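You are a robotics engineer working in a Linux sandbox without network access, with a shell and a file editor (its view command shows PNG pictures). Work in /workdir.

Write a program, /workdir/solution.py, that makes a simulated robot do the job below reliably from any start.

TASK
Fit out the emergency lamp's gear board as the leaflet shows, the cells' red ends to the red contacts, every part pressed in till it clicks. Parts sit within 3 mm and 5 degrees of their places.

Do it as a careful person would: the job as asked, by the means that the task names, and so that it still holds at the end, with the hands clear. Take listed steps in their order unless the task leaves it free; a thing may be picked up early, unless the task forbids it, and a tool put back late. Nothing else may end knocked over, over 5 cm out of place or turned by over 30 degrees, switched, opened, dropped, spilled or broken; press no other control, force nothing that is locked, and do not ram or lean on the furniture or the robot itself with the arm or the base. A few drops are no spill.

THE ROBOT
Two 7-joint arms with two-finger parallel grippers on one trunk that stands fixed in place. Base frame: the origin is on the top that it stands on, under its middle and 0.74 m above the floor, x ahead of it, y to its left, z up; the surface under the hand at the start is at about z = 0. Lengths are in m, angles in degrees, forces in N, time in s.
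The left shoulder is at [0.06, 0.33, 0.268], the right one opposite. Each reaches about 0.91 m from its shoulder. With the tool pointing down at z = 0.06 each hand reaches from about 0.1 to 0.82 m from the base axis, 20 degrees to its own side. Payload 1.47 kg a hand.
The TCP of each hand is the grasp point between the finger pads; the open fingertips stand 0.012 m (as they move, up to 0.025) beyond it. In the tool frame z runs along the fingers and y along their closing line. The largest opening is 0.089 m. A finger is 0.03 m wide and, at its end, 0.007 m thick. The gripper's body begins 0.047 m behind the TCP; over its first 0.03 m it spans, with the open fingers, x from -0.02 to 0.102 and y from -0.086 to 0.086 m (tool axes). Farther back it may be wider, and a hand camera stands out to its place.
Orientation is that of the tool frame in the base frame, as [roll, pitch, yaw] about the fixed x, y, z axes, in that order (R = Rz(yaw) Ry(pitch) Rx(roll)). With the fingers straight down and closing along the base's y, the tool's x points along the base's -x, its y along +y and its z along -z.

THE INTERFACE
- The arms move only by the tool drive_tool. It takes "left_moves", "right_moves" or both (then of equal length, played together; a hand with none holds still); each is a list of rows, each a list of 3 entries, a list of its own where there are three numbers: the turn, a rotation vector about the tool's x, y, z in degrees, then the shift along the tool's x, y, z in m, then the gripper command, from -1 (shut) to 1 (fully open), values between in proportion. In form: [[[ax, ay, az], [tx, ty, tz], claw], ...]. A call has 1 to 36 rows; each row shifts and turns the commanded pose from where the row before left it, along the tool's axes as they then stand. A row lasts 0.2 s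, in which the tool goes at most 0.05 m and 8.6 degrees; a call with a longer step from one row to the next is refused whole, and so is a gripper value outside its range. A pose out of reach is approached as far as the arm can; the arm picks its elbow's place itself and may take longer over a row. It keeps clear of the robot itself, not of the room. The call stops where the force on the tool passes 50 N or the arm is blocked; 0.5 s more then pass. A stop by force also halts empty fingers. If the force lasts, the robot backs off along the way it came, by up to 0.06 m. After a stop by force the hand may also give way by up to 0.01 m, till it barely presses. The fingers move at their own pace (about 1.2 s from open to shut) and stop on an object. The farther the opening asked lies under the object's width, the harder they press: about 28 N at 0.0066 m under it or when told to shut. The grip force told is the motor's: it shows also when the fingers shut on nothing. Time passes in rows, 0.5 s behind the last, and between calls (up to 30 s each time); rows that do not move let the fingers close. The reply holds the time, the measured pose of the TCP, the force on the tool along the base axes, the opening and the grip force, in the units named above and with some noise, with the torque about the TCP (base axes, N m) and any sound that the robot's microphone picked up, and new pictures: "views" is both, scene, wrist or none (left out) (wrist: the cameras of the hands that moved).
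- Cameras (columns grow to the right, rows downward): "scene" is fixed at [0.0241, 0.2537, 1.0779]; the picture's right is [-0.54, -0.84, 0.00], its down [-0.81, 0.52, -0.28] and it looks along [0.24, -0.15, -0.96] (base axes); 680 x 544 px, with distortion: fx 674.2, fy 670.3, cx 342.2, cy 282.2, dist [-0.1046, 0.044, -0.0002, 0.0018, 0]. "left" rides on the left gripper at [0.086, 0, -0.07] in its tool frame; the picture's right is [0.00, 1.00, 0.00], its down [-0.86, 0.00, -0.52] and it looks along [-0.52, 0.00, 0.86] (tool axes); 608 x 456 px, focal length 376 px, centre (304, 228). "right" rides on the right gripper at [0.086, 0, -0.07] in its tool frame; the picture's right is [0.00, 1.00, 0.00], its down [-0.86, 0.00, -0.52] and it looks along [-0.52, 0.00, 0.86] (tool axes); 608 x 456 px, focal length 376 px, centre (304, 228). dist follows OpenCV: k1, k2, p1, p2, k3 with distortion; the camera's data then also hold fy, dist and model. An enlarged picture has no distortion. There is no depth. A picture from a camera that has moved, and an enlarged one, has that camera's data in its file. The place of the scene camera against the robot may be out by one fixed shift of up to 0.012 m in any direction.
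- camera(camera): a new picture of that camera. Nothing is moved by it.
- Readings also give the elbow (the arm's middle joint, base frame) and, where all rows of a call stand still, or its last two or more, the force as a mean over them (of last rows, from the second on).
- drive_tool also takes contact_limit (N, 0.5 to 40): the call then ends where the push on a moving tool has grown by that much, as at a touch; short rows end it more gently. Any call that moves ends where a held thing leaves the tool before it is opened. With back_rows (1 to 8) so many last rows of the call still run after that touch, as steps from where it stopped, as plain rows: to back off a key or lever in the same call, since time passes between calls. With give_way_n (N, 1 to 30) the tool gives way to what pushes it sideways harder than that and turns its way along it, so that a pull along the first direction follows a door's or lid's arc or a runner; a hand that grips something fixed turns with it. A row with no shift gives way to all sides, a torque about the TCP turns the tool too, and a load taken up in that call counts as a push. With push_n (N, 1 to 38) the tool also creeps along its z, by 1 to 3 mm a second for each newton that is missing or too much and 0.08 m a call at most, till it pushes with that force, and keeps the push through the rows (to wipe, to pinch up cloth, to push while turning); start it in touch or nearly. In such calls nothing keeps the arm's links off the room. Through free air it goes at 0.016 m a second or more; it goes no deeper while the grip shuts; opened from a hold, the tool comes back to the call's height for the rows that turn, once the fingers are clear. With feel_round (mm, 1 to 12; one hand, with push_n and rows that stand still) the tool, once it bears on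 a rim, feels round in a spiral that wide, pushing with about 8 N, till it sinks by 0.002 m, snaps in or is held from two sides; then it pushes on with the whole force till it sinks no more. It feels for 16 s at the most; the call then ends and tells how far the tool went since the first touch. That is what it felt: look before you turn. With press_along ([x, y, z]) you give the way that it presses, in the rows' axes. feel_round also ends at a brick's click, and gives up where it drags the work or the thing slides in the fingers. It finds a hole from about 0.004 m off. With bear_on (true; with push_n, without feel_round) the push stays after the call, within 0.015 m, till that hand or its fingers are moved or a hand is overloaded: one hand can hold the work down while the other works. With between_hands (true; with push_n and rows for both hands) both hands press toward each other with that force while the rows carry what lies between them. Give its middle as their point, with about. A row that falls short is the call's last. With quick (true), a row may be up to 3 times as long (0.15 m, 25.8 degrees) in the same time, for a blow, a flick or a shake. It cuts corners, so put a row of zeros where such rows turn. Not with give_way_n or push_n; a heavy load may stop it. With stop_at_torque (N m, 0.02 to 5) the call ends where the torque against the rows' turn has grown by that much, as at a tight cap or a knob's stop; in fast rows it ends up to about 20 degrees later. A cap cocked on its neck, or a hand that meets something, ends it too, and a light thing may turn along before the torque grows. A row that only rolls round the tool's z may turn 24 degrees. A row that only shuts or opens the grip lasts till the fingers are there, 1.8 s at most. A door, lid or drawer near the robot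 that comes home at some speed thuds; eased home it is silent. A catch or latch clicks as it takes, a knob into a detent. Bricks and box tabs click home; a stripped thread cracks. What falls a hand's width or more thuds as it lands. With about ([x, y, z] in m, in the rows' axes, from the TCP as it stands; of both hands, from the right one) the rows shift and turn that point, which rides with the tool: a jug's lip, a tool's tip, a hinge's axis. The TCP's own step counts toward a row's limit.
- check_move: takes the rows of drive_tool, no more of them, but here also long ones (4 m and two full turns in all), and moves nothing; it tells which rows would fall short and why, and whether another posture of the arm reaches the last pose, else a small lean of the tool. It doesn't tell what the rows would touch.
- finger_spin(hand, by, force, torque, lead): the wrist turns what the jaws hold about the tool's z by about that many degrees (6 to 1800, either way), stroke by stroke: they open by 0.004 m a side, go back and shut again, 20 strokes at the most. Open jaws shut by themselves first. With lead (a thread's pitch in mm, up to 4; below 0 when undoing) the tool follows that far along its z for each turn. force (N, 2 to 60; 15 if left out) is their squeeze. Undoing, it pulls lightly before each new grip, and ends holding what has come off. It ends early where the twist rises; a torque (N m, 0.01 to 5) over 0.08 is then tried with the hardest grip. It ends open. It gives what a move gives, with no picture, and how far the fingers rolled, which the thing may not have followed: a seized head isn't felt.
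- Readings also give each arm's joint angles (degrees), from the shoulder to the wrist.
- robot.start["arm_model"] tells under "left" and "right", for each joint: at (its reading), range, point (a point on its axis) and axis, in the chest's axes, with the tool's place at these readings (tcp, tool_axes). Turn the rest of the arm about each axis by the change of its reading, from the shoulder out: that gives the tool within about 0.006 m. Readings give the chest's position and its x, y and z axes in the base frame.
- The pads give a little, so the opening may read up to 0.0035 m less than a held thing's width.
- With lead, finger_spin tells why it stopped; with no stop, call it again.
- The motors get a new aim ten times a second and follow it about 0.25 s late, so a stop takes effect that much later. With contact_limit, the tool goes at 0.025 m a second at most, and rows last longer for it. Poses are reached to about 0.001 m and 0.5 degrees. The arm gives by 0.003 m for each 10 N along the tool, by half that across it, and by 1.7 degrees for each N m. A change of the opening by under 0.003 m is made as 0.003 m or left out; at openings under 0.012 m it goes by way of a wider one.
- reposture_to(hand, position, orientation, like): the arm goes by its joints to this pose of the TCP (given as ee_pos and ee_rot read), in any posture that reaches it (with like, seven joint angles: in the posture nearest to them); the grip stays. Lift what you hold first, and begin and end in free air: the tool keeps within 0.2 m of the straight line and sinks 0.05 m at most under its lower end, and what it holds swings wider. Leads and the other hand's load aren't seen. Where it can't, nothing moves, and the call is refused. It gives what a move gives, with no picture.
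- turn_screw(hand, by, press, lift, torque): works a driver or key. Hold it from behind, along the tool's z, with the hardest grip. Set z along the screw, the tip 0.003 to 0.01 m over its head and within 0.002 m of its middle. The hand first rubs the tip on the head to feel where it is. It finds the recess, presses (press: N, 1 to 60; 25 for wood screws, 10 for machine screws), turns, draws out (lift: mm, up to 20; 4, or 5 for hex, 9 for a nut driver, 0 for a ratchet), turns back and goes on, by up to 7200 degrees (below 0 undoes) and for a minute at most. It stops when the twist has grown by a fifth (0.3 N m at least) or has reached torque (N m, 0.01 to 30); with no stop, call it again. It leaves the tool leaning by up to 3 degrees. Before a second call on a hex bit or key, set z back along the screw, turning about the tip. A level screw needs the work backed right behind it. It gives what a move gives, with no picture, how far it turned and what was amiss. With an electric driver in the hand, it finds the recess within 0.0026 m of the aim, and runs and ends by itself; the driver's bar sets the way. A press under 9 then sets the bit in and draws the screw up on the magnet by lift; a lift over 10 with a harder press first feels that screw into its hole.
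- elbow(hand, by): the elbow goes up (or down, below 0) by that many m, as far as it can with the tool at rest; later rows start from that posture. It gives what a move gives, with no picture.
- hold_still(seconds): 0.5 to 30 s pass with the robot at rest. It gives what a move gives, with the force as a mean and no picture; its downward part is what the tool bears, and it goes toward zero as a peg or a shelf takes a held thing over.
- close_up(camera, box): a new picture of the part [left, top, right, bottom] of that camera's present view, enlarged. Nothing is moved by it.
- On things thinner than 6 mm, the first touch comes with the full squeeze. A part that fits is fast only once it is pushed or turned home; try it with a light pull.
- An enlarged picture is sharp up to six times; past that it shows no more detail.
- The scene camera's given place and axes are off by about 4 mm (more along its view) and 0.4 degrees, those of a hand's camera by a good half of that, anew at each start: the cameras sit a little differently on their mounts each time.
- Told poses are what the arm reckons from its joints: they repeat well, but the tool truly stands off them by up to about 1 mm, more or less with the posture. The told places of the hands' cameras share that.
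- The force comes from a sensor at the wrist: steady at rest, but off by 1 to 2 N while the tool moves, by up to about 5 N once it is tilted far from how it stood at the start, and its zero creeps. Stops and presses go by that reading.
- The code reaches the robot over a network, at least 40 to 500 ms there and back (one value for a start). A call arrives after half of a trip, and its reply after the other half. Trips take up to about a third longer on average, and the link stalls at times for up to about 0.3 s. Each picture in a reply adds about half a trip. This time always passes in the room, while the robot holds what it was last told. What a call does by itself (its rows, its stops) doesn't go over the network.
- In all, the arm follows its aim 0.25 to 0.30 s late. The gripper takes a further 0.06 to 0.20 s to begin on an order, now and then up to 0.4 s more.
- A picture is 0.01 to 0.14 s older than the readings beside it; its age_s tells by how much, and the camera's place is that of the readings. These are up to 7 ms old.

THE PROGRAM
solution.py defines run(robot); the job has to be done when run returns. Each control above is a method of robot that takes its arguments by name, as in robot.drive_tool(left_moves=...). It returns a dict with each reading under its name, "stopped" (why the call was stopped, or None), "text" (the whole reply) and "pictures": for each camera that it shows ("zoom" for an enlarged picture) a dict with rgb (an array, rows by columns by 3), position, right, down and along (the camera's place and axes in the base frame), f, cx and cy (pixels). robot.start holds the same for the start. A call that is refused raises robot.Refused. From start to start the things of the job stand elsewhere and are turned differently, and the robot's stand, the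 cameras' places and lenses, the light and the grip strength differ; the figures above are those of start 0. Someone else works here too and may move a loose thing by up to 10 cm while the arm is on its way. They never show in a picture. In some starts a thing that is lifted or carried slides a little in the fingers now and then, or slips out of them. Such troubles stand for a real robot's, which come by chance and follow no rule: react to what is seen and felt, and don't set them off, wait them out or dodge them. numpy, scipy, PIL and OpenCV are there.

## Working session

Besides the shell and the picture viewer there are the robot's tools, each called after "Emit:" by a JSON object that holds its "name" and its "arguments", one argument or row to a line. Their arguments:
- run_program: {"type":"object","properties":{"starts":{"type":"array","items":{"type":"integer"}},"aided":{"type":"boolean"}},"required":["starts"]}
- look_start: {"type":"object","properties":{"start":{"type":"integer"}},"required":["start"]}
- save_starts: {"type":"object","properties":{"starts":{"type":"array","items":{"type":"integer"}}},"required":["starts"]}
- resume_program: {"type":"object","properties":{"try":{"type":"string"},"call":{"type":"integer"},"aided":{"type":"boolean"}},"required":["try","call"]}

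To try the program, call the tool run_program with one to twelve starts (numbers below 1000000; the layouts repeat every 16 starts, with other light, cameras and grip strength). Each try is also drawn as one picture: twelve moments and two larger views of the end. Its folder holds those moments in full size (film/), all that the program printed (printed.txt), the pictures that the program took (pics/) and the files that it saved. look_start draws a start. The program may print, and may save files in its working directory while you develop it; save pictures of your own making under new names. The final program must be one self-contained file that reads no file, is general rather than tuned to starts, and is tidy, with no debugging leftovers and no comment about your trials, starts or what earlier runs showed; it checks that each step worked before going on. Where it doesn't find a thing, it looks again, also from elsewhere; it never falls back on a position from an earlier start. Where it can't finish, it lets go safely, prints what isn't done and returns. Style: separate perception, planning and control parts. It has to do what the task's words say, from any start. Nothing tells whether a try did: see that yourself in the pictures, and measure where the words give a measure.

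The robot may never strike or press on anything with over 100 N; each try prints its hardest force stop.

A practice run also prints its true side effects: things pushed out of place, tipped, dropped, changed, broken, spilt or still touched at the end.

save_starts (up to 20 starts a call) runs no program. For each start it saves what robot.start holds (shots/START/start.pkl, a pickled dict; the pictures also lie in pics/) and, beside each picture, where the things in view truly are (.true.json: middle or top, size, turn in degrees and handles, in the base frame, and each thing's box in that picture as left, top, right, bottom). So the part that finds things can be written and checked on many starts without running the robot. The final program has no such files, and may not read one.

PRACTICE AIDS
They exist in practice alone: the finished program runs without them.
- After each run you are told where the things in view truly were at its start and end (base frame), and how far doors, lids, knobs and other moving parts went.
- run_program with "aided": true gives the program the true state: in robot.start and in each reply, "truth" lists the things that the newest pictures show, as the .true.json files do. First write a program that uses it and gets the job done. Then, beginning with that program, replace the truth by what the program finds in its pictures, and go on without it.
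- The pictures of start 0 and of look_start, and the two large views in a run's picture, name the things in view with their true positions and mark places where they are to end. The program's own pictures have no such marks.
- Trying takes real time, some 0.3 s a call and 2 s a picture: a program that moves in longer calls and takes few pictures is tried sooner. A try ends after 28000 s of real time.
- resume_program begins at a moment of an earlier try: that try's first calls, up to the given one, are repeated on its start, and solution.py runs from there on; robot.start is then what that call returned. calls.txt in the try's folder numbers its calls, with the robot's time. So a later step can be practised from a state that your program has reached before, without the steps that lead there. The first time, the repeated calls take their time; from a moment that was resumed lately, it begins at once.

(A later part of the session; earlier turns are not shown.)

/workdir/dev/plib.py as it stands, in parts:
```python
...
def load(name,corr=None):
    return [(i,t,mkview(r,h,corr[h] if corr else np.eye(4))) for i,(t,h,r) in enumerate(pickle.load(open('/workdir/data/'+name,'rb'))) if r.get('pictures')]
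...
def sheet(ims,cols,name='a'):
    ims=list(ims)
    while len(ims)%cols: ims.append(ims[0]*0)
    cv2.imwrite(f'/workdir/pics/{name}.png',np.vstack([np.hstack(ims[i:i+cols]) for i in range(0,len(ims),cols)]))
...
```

```bash
cd /workdir; cat dev/plib.py dev/xlib.py dev/show.py dev/truths.py dev/t4.py; cat solution.py
```

```text
import pickle,time,sys,json
sys.path.insert(0,'/workdir/dev')
from sol import *
np.set_printoptions(precision=4,suppress=True,linewidth=200)
def tool_of(r,h): return make_pose(Rotation.from_euler('xyz',r[h+'_ee_rot'],degrees=True),r[h+'_ee_pos'])
def mkview(r,h,corr=np.eye(4),key=None):
    p=r['pictures'][key] if key else list(r['pictures'].values())[0]
    v=View(p,corr); v.rgb=p['rgb']; v.tool=tool_of(r,h); v.truth=r.get('truth')
    v.free&=~v.outline(finger_solids(r[h+'_gripper_width']),v.tool,int(max(2,1.5*MM*v.focal/0.11)) if corr[0,3]==0 else 2)
    return v
def load(name,corr=None):
    return [(i,t,mkview(r,h,corr[h] if corr else np.eye(4))) for i,(t,h,r) in enumerate(pickle.load(open('/workdir/data/'+name,'rb'))) if r.get('pictures')]
def overlay(v,things,sc=1.5,others=(),label=True):
    im=v.rgb[:,:,::-1].copy(); im[~v.free]=im[~v.free]//2+np.uint8([40,0,40])
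    im=cv2.resize(im,None,fx=sc,fy=sc,interpolation=cv2.INTER_CUBIC)
    for t in things:
        idx=visible_edges(v,t.kind.shape,t.pose,others)
        if len(idx):
            m,d,_=edge_misfit(v,t.kind.shape,t.pose,idx,1*MM)
            for u,ok in zip((v.project(apply(t.pose,t.kind.shape.edges[idx,0]))+0.5)*sc-0.5,abs(m)<3*d):
                cv2.circle(im,(int(u[0]*16),int(u[1]*16)),12,(0,255,255) if ok else (255,0,255),-1,cv2.LINE_AA,4)
        u=v.project(t.place)*sc
        if label: cv2.putText(im,f'{t.kind.name[:8]} {t.trust:.2f}',(int(u[0])+10,int(u[1])-10),0,0.45,(255,255,255),1)
    return im
def sheet(ims,cols,name='a'):
    ims=list(ims)
    while len(ims)%cols: ims.append(ims[0]*0)
    cv2.imwrite(f'/workdir/pics/{name}.png',np.vstack([np.hstack(ims[i:i+cols]) for i in range(0,len(ims),cols)]))
def desc(t): return f"{t.kind.name[:14]:14s} {(t.place*1000).round(1)} yaw {heading_of(t.pose)/DEG:.1f} tilt {tilt_of(t.pose)/DEG:.1f} trust {t.trust:.2f}"
import numpy as np, os, pickle, time
from scipy.spatial.transform import Rotation as Rot
np.set_printoptions(precision=4,suppress=True,linewidth=200)
def pose(r, h):
    return np.array(r[h+'_ee_pos']), Rot.from_euler('xyz', r[h+'_ee_rot'], degrees=True)
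def down(yaw, pitch=0, roll=0):
    return Rot.from_euler('z',yaw,degrees=True)*Rot.from_euler('xyz', [180+roll, pitch, 180], degrees=True)
def rows_to(p0, R0, p1, R1, claw, step=0.04, astep=8):
    rv = (R0.inv()*R1).as_rotvec()
    n = int(max(1, np.ceil(np.linalg.norm(p1-p0)/step), np.ceil(np.degrees(np.linalg.norm(rv))/astep)))
    rows=[]; R=R0
    for i in range(n):
        rows.append([np.degrees(rv/n).tolist(), R.inv().apply((p1-p0)/n).tolist(), claw])
        R = R*Rot.from_rotvec(rv/n)
    return rows
class X:
    def __init__(s,robot):
        s.robot=robot; s.r=robot.start; s.log=[]; s.claw={'left':1,'right':1}
    def note(s,tag,r,h):
        s.log.append((tag,h,r))
        if h+'_ee_pos' in r:
            s.r=r
            print(tag,h,r['time_s'],r[h+'_ee_pos'],r[h+'_ee_rot'],'F',r[h+'_contact_force'],'w',r[h+'_gripper_width'],r[h+'_gripper_force'],'q',r[h+'_joint angles'],r['stopped'],{k:v for k,v in r.items() if not k.startswith(('left_','right_','chest','text','pictures','truth','time_s','stopped'))})
        return r
    def go(s,h,p,R,claw=None,views='none',tag='go',step=0.04,extra=0,**kw):
        if claw is not None: s.claw[h]=claw
        p0,R0=pose(s.r,h)
        rows=rows_to(p0,R0,np.array(p,float),R,s.claw[h],step)+[[[0,0,0],[0,0,0],s.claw[h]]]*extra
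        if views!='none': kw['views']=views
        return s.note(tag,s.robot.drive_tool(**{h+'_moves':rows},**kw),h)
    def grip(s,h,claw,n=1):
        s.claw[h]=claw
        return s.note('grip',s.robot.drive_tool(**{h+'_moves':[[[0,0,0],[0,0,0],claw]]*n}),h)
    def pic(s,h,tag='pic'):
        r=s.robot.camera(camera=h); s.log.append((tag,h,dict(s.r,pictures=r['pictures'],truth=r.get('truth')))); return r['pictures'][h]
    def zoom(s,h,box,tag='zoom'):
        r=s.robot.close_up(camera=h,box=[int(b) for b in box]); s.log.append((tag,h,dict(s.r,pictures=r['pictures'],truth=r.get('truth')))); return r['pictures']['zoom']
    def zoom_at(s,h,pic,P,half,tag='zoom'):
        d=np.array(P)-pic['position']; u=pic['cx']+pic['f']*(d@pic['right'])/(d@pic['along']); v=pic['cy']+pic['f']*(d@pic['down'])/(d@pic['along'])
        H,W=pic['rgb'].shape[:2]; hw=half*pic['f']/(d@pic['along']); hh=hw*H/W
        u=np.clip(u,hw,W-hw); v=np.clip(v,hh,H-hh)
        return s.zoom(h,[u-hw,v-hh,u+hw,v+hh],tag)
    def save(s,name):
        pickle.dump(s.log,open('/workdir/data/'+name,'wb'))
def aim(target,R,dist):
    """TCP position that puts target on the camera axis at dist"""
    return np.array(target)-R.apply(np.array([0.086,0,-0.07])+dist*np.array([-0.517,0,0.856]))
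def rz(a):
    a=np.asarray(a,float); c,s=np.cos(a),np.sin(a); o=np.zeros_like(a); return np.stack([c,-s,o,s,c,o,o,o,o+1],-1).reshape(a.shape+(3,3))
def ry(a):
    a=np.asarray(a,float); c,s=np.cos(a),np.sin(a); o=np.zeros_like(a); return np.stack([c,o,s,o,o+1,o,-s,o,c],-1).reshape(a.shape+(3,3))
U=np.array([0.0525,0,0.293]); F=np.array([-0.0775,0,0.3425]); Wv=np.array([-0.076,0,0.2469])
LIM=np.radians([[-175.0, 175.0], [-116.0, 118.0], [-175.0, 175.0], [-3.0, 181.0], [-175.0, 175.0], [-95.0, 178.0], [-175.0, 175.0]])
def wrap(a): return (a+np.pi)%(2*np.pi)-np.pi
def SH(h): return np.array([0.06,0.33 if h=='left' else -0.33,0.268])
def SG(h): s=-1 if h=='left' else 1; return np.array([s,1,s,1,s,1,s])
def fk(h,qdeg):
    t=np.radians(qdeg)*SG(h)
    R3=rz(t[0])@ry(t[1])@rz(t[2]); R4=R3@ry(t[3]); R6=R4@rz(t[4])@ry(t[5])
    return SH(h)+R3@U+R4@F+R6@Wv, R6@rz(t[6]+np.pi), SH(h)+R3@U
def ik(h,p,R):
    t7=np.radians(np.arange(-174,175,1.0))
    R6=R@rz(-np.pi-t7); d=p-R6@Wv-SH(h)
    lu,lf=np.linalg.norm(U),np.linalg.norm(F)
    c=((d**2).sum(1)-lu**2-lf**2)/(2*lu*lf)
    t4=np.arccos(np.clip(c,-1,1))+np.arctan2(U[0],U[2])-np.arctan2(F[0],F[2])
    v=ry(-t4)@U+F; d6=np.einsum('nji,nj->ni',R6,d)
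    m2=v[:,0]**2-d6[:,1]**2; ok=(abs(c)<1)&(m2>0); out=[]
    for s in (1,-1):
        m=s*np.sqrt(np.maximum(m2,0))
        t6=wrap(np.arctan2(m,v[:,2])-np.arctan2(d6[:,0],d6[:,2])); t5=wrap(np.arctan2(0,v[:,0])-np.arctan2(d6[:,1],m))
        R3=R6@np.swapaxes(ry(t4)@rz(t5)@ry(t6),1,2)
        for b in (1,-1):
            t2=b*np.arccos(np.clip(R3[:,2,2],-1,1)); t1=np.arctan2(b*R3[:,1,2],b*R3[:,0,2]); t3=np.arctan2(b*R3[:,2,1],-b*R3[:,2,0])
            out.append((np.stack([t1,t2,t3,t4,t5,t6,t7],1)*SG(h))[ok])
    q=np.vstack(out)
    return np.degrees(q[((q>LIM[:,0]+0.03)&(q<LIM[:,1]-0.03)).all(1)])
def best(h,p,R):
    q=ik(h,np.array(p,float),R.as_matrix())
    return q[np.argmin(abs(q[:,2])*0.3+abs(q[:,4]))]
def rep(x,h,p,R,tag='rep'):
    q=best(h,p,R); t0=x.r['time_s']; q0=np.array(x.r[h+'_joint angles'])
    try:
        r=x.robot.reposture_to(hand=h,position=[float(v) for v in p],orientation=R.as_euler('xyz',degrees=True).tolist(),like=q.tolist())
    except x.robot.Refused as e:
        print('REFUSED',h,p,q.round(),e); return None
    print('  want',np.array(p),q.round(1),'dq',abs(q-q0).max().round(),'dt',round(r['time_s']-t0,1))
    return x.note(tag,r,h)
import sys,pickle,cv2,numpy as np
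L=pickle.load(open('/workdir/data/'+sys.argv[1],'rb')); pat=sys.argv[2].split(','); cols=int(sys.argv[3]); w=int(sys.argv[4])
z=[]
for i,(t,h,r) in enumerate(L):
    if r.get('pictures') and any(all(q in t+'$' for q in p.split('&')) for p in pat):
        p=list(r['pictures'].values())[0]; im=cv2.resize(p['rgb'][:,:,::-1],(w,w*3//4),interpolation=cv2.INTER_AREA); cv2.putText(im,f'{i} {t}',(4,16),0,0.5,(0,255,255),1); z.append(im)
while len(z)%cols: z.append(z[0]*0)
cv2.imwrite('/workdir/pics/'+(sys.argv[5] if len(sys.argv)>5 else 'a')+'.png',np.vstack([np.hstack(z[i:i+cols]) for i in range(0,len(z),cols)]))
import json,glob,numpy as np
def truth(s):
    T=[]
    for cam in ('scene','left','right'):
        d=json.load(open(f'/workdir/shots/{s}/pics/000_{cam}.true.json'))
        for t in (d if isinstance(d,list) else d['things']):
            if not any(u['name']==t['name'] and np.linalg.norm(np.subtract(u['centre'],t['centre']))<0.004 for u in T): T.append(t)
    return T
if __name__=='__main__':
    for s in range(16):
        T=truth(s); o=[]
        for t in T:
            n={'gear board':'B','battery cell':'c','cell clamp bar':'bar','test button cap':'cap','component tray':'T','cell rack':'R'}.get(t['name'])
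            if n: o.append(f"{n}({t['centre'][0]:.2f},{t['centre'][1]:.2f},{t['yaw']:.0f}{',t%d'%t['tilt'] if t['tilt'] else ''})")
        print(s,len(T),' '.join(o))
from plib import *
V=[(i,t,v) for i,t,v in load('tray6.pkl') if v.focal<400]
ims=[]
for i,t,v in V:
    t0=time.time()
    B=detect(v,(BOARD,),lambda p:0.0) if t=='board' else []
    t1=time.time()
    F=detect(v,KINDS,lambda p:0.002,B)
    print(i,t,round(t1-t0,2),round(time.time()-t1,2))
    for f in B+F: print('   ',desc(f))
    ims.append(overlay(v,B+F,1))
sheet(ims[1:],3)
import sys; sys.path.insert(0,'/workdir/dev')
from xlib import *
import sol as S
def run(robot):
    x=X(robot); tr=robot.start['truth']; seen=[]
    def view(h,c,hd,lean,d,tag,zooms):
        ch=S.Chain(h,robot.start)
        P=S.hand_pose([0,0,0],hd*S.DEG,lean*S.DEG); C=P@S.CAMERA_MOUNT; P=S.shift(*(np.array(c)-C[:3,3]-d*C[:3,2]))@P
        q=ch.postures(P)
        if not len(q): return print('none',tag,hd)
        b,r,l=ch.balls(q,S.finger_balls(0.089)); ok=((b[...,1]+r).max(1)<0.6)&((b[...,0]+r).max(1)<0.6)
        if not ok.any(): return print('wall',tag,hd)
        q=q[ok]; q=q[np.argmin(abs(q[:,[2,4]]).sum(1))]
        try: r=robot.reposture_to(hand=h,position=P[:3,3].tolist(),orientation=Rot.from_matrix(P[:3,:3]).as_euler('xyz',degrees=True).tolist(),like=np.degrees(q).tolist())
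        except robot.Refused as e: return print('refused',tag,hd)
        x.r=r; pic=x.pic(h,tag)
        for n,p,half in zooms: x.zoom_at(h,pic,p,half,n+':z')
    T={}
    for t in tr: T.setdefault(t['name'],t)
    rack=T['cell rack']['centre']
    for hd,lean in ((-90,-15),(-20,0),(60,25)): view('left',rack,hd,lean,0.24,'rack',[('rack',rack,0.11)])
    rep(x,'left',[0.3,0.33,0.35],down(40))
    names=[n for n in T if any(k in n for k in ('charger','relay','fuse','terminal'))]
    tray=T['component tray']
    for k,lean in ((0,-12),(90,-12),(180,-12),(270,-12),(45,20)):
        view('right',tray['centre'],tray['yaw']+k,lean,0.23,'tray',[(n,T[n]['centre'],T[n]['size'][0]/2+0.022) for n in names])
    B=T['gear board']
    for k in (0,120,240): view('right',B['centre'],k+10,0,0.25,'board',[])
    x.save('tray6.pkl')
```

```bash
cd /workdir; python dev/show.py tray6.pkl 'tray$,board$,rack$' 3 608 a; python dev/show.py tray6.pkl 'charger,relay&1' 3 500 b; python - <<'E'
import pickle
for n in ('tray6','board4','parts4','phys14'):
    L=pickle.load(open(f'/workdir/data/{n}.pkl','rb'))
    print(n,[(i,t,h[0]) for i,(t,h,r) in enumerate(L) if r.get('pictures')])
E
```

```text
tray6 [(0, 'rack', 'l'), (1, 'rack:z', 'l'), (2, 'rack', 'l'), (3, 'rack:z', 'l'), (5, 'tray', 'r'), (6, 'charger module:z', 'r'), (7, 'plug-in relay:z', 'r'), (8, 'mains fuse:z', 'r'), (9, 'battery fuse:z', 'r'), (10, 'medium terminal block:z', 'r'), (11, 'wide terminal block:z', 'r'), (12, 'tray', 'r'), (13, 'charger module:z', 'r'), (14, 'plug-in relay:z', 'r'), (15, 'mains fuse:z', 'r'), (16, 'battery fuse:z', 'r'), (17, 'medium terminal block:z', 'r'), (18, 'wide terminal block:z', 'r'), (19, 'tray', 'r'), (20, 'charger module:z', 'r'), (21, 'plug-in relay:z', 'r'), (22, 'mains fuse:z', 'r'), (23,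 'battery fuse:z', 'r'), (24, 'medium terminal block:z', 'r'), (25, 'wide terminal block:z', 'r'), (26, 'tray', 'r'), (27, 'charger module:z', 'r'), (28, 'plug-in relay:z', 'r'), (29, 'mains fuse:z', 'r'), (30, 'battery fuse:z', 'r'), (31, 'medium terminal block:z', 'r'), (32, 'wide terminal block:z', 'r'), (33, 'tray', 'r'), (34, 'charger module:z', 'r'), (35, 'plug-in relay:z', 'r'), (36, 'mains fuse:z', 'r'), (37, 'battery fuse:z', 'r'), (38, 'medium terminal block:z', 'r'), (39, 'wide terminal block:z', 'r'), (40, 'board', 'r'), (41, 'board', 'r'), (42, 'board', 'r')]
board4 [(3, 'board', 'l'), (4, 'boardzoom', 'l'), (5, 'boardzoom', 'l'), (6, 'boardzoom', 'l'), (9, 'board', 'l'), (10, 'boardzoom', 'l'), (11, 'boardzoom', 'l'), (12, 'boardzoom', 'l'), (15, 'board', 'l'), (18, 'board', 'l'), (19, 'boardzoom', 'l'), (20, 'boardzoom', 'l'), (21, 'boardzoom', 'l'), (24, 'board', 'l'), (25, 'boardzoom', 'l'), (26, 'boardzoom', 'l'), (27, 'boardzoom', 'l'), (30, 'board', 'l'), (33, 'board', 'l'), (34, 'boardzoom', 'l'), (35, 'boardzoom', 'l'), (36, 'boardzoom', 'l'), (39, 'board', 'l'), (40, 'boardzoom', 'l'), (41, 'boardzoom', 'l'), (42, 'boardzoom', 'l'), (45, 'board', 'l'), (48, 'board', 'l'), (49, 'boardzoom', 'l'), (50, 'boardzoom', 'l'), (51, 'boardzoom', 'l'), (54, 'board', 'l'), (55, 'boardzoom', 'l'), (56, 'boardzoom', 'l'), (57, 'boardzoom', 'l')]
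parts4 [(5, 'charger module:above', 'r'), (6, 'charger module:abovez', 'r'), (8, 'charger module:at', 'r'), (9, 'charger module:atz', 'r'), (12, 'charger module:held', 'r'), (13, 'charger module:heldz', 'r'), (15, 'charger module:side', 'l'), (16, 'charger module:sidez', 'l'), (23, 'plug-in relay:above', 'r'), (24, 'plug-in relay:abovez', 'r'), (26, 'plug-in relay:at', 'r'), (27, 'plug-in relay:atz', 'r'), (30, 'plug-in relay:held', 'r'), (31, 'plug-in relay:heldz', 'r'), (33, 'plug-in relay:side', 'l'), (34, 'plug-in relay:sidez', 'l'), (41, 'mains fuse:above', 'r'), (42, 'mains fuse:abovez', 'r'), (44, 'mains fuse:at', 'r'), (45, 'mains fuse:atz', 'r'), (48, 'mains fuse:held', 'r'), (49, 'mains fuse:heldz', 'r'), (51, 'mains fuse:side', 'l'), (52, 'mains fuse:sidez', 'l'), (59, 'medium terminal block:above', 'r'), (60, 'medium terminal block:abovez', 'r'), (62, 'medium terminal block:at', 'r'), (63, 'medium terminal block:atz', 'r'), (66, 'medium terminal block:held', 'r'), (67, 'medium terminal block:heldz', 'r'), (69, 'medium terminal block:side', 'l'), (70, 'medium terminal block:sidez', 'l')]
phys14 [(3, 'battery cell:above', 'l'), (4, 'battery cell:abovez', 'l'), (8, 'battery cell:at', 'l'), (9, 'battery cell:atz', 'l'), (12, 'battery cell:held', 'l'), (13, 'battery cell:heldz', 'l'), (18, 'battery cell:hover', 'l'), (19, 'battery cell:hoverz', 'l'), (21, 'battery cell:touch', 'l'), (22, 'battery cell:touchz', 'l'), (28, 'battery cell:in', 'l'), (29, 'battery cell:inz', 'l'), (33, 'battery cell:after', 'l'), (34, 'battery cell:afterz', 'l'), (37, 'cell clamp bar:above', 'l'), (38, 'cell clamp bar:abovez', 'l'), (42, 'cell clamp bar:at', 'l'), (43, 'cell clamp bar:atz', 'l'), (46, 'cell clamp bar:held', 'l'), (47, 'cell clamp bar:heldz', 'l'), (52, 'cell clamp bar:hover',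 'l'), (53, 'cell clamp bar:hoverz', 'l'), (55, 'cell clamp bar:touch', 'l'), (56, 'cell clamp bar:touchz', 'l'), (62, 'cell clamp bar:in', 'l'), (63, 'cell clamp bar:inz', 'l'), (67, 'cell clamp bar:after', 'l'), (68, 'cell clamp bar:afterz', 'l'), (71, 'test button cap:above', 'l'), (72, 'test button cap:abovez', 'l'), (76, 'test button cap:at', 'l'), (77, 'test button cap:atz', 'l'), (80, 'test button cap:held', 'l'), (81, 'test button cap:heldz', 'l'), (86, 'test button cap:hover', 'l'), (87, 'test button cap:hoverz', 'l'), (89, 'test button cap:touch', 'l'), (90, 'test button cap:touchz', 'l'), (96, 'test button cap:in', 'l'), (97, 'test button cap:inz', 'l'), (101, 'test button cap:after', 'l'), (102, 'test button cap:afterz', 'l'), (106, 'charger module:above', 'r'), (107, 'charger module:abovez', 'r'), (111, 'charger module:at', 'r'), (112, 'charger module:atz', 'r'), (115, 'charger module:held', 'r'), (116, 'charger module:heldz', 'r'), (121, 'charger module:hover', 'r'), (122, 'charger module:hoverz', 'r'), (124, 'charger module:touch', 'r'), (125, 'charger module:touchz', 'r'), (131, 'charger module:in', 'r'), (132, 'charger module:inz', 'r'), (136, 'charger module:after', 'r'), (137, 'charger module:afterz', 'r'), (140, 'plug-in relay:above', 'r'), (141, 'plug-in relay:abovez', 'r'), (145, 'plug-in relay:at', 'r'), (146, 'plug-in relay:atz', 'r'), (149, 'plug-in relay:held', 'r'), (150, 'plug-in relay:heldz', 'r'), (155, 'plug-in relay:hover', 'r'), (156, 'plug-in relay:hoverz', 'r'), (158, 'plug-in relay:touch', 'r'), (159, 'plug-in relay:touchz', 'r'), (165, 'plug-in relay:in', 'r'), (166, 'plug-in relay:inz', 'r'), (170, 'plug-in relay:after', 'r'), (171, 'plug-in relay:afterz', 'r'), (174, 'mains fuse:above', 'r'), (175, 'mains fuse:abovez', 'r'), (179, 'mains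 fuse:at', 'r'), (180, 'mains fuse:atz', 'r'), (183, 'mains fuse:held', 'r'), (184, 'mains fuse:heldz', 'r'), (189, 'mains fuse:hover', 'r'), (190, 'mains fuse:hoverz', 'r'), (192, 'mains fuse:touch', 'r'), (193, 'mains fuse:touchz', 'r'), (199, 'mains fuse:in', 'r'), (200, 'mains fuse:inz', 'r'), (204, 'mains fuse:after', 'r'), (205, 'mains fuse:afterz', 'r'), (208, 'narrow terminal block:above', 'r'), (209, 'narrow terminal block:abovez', 'r'), (213, 'narrow terminal block:at', 'r'), (214, 'narrow terminal block:atz', 'r'), (217, 'narrow terminal block:held', 'r'), (218, 'narrow terminal block:heldz', 'r'), (223, 'narrow terminal block:hover', 'r'), (224, 'narrow terminal block:hoverz', 'r'), (226, 'narrow terminal block:touch', 'r'), (227, 'narrow terminal block:touchz', 'r'), (233, 'narrow terminal block:in', 'r'), (234, 'narrow terminal block:inz', 'r'), (238, 'narrow terminal block:after', 'r'), (239, 'narrow terminal block:afterz', 'r')]
```

View /workdir/pics/a.png

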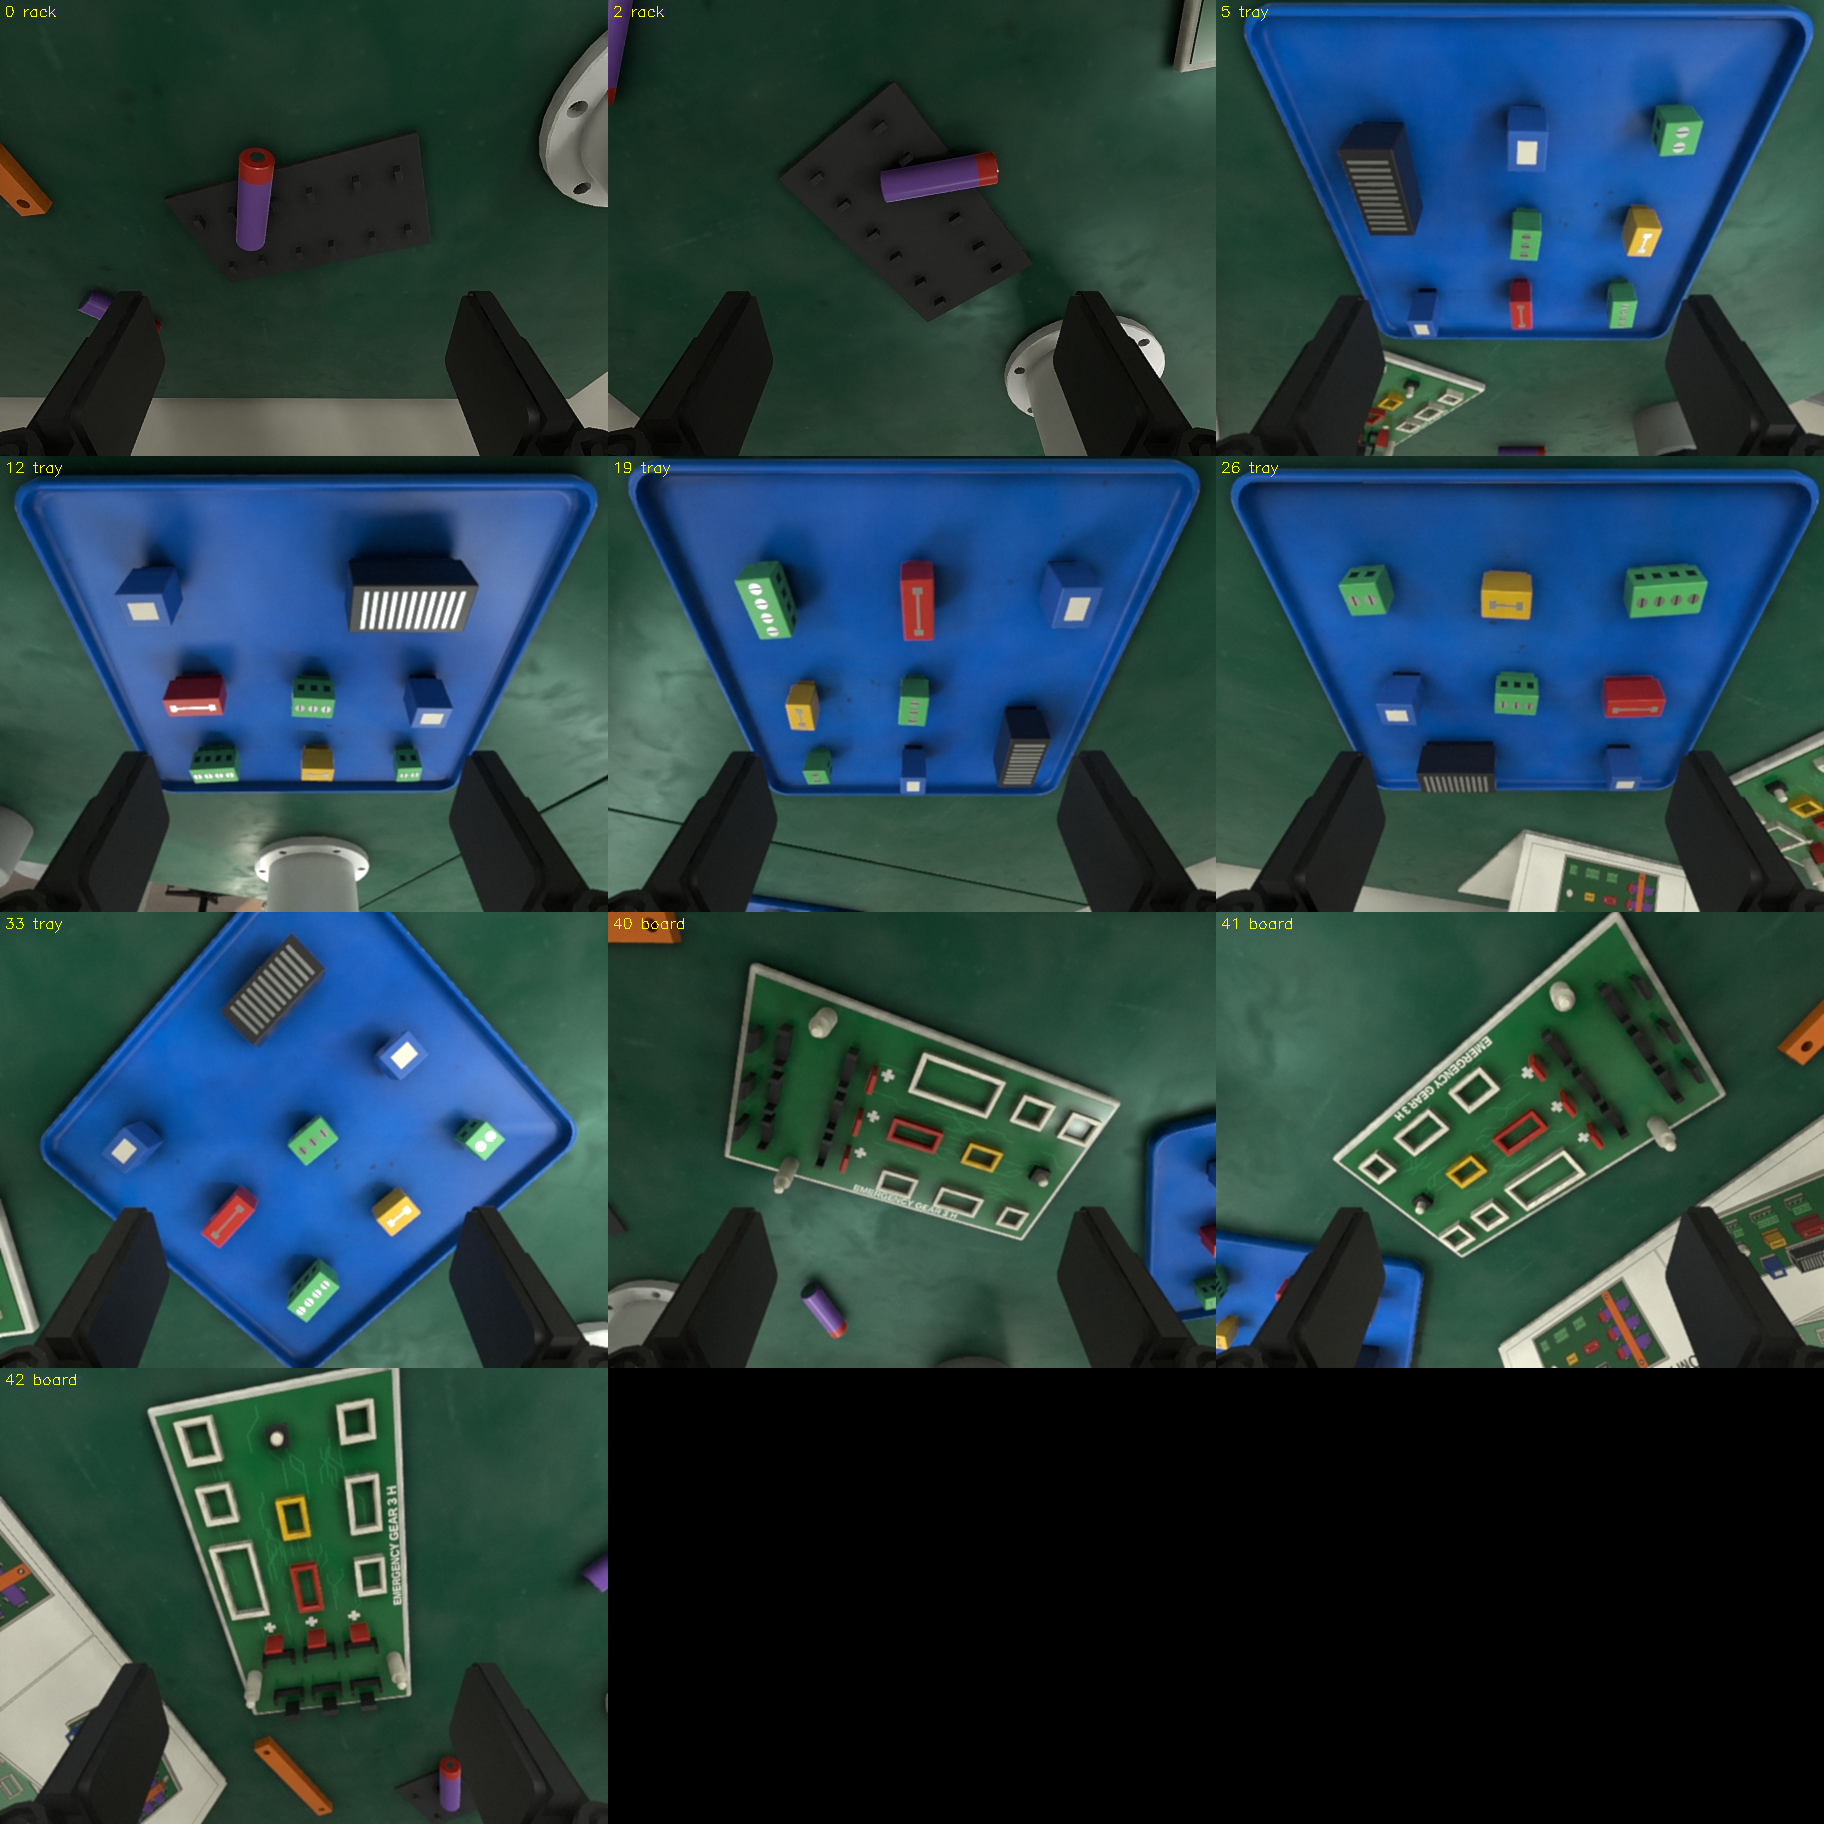

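```bash
cd /workdir; python dev/show.py tray6.pkl 'charger,relay,mains,battery f,medium,wide' 6 330 a
```

```text
(no output)
```

View /workdir/pics/a.png

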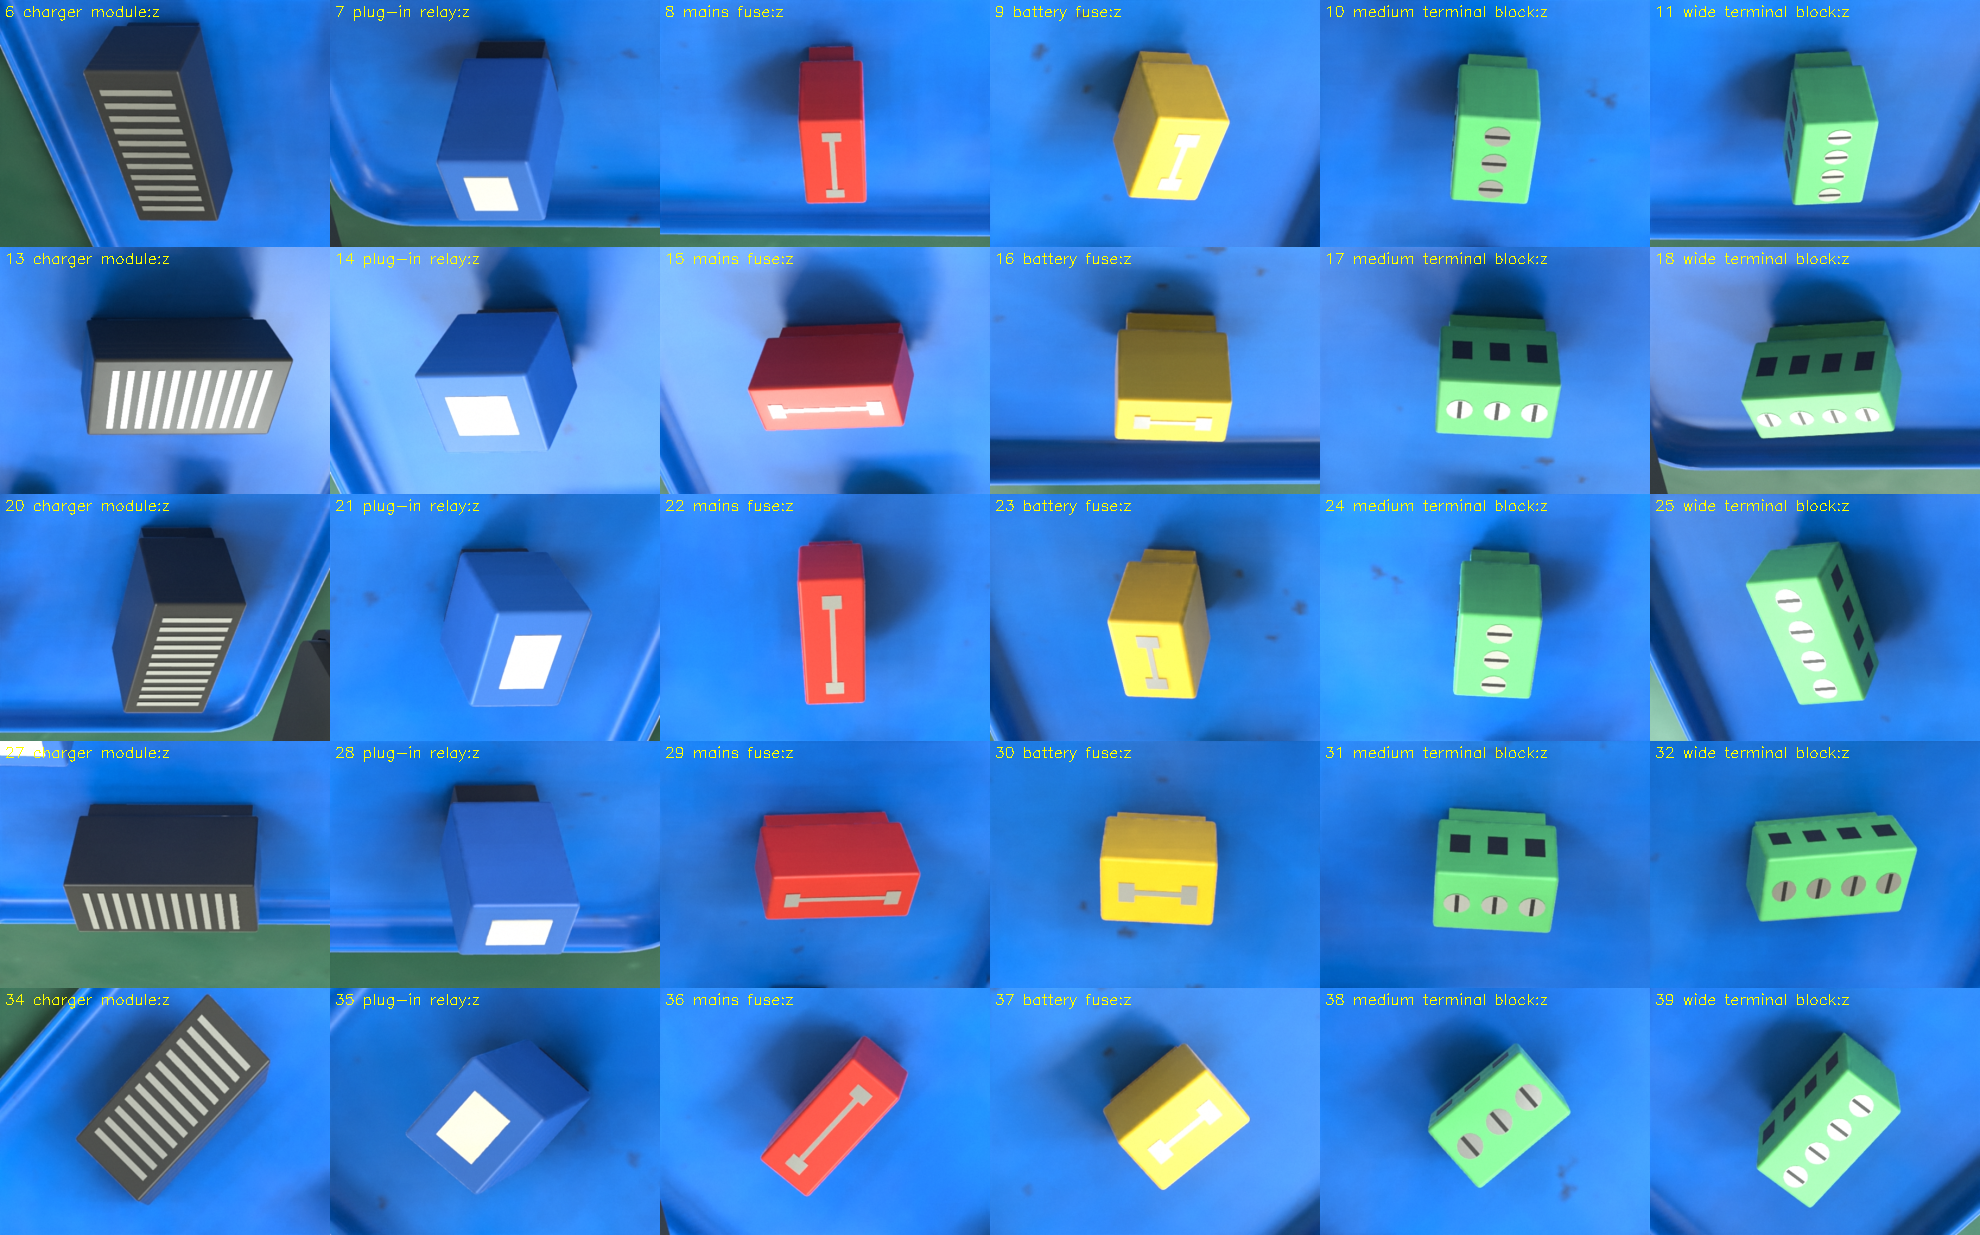

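```bash
cd /workdir; python - <<'E'
import sys; sys.path.insert(0,'dev')
from plib import *
V=load('board4.pkl')
ims=[v.rgb[:,:,::-1] for i,t,v in V if i in (4,5,6,19,20,21,40,41,42)]
print(ims[0].shape)
sheet([cv2.resize(i,(640,480),interpolation=cv2.INTER_AREA) for i in ims],3)
E
```

```text
(456, 608, 3)
```

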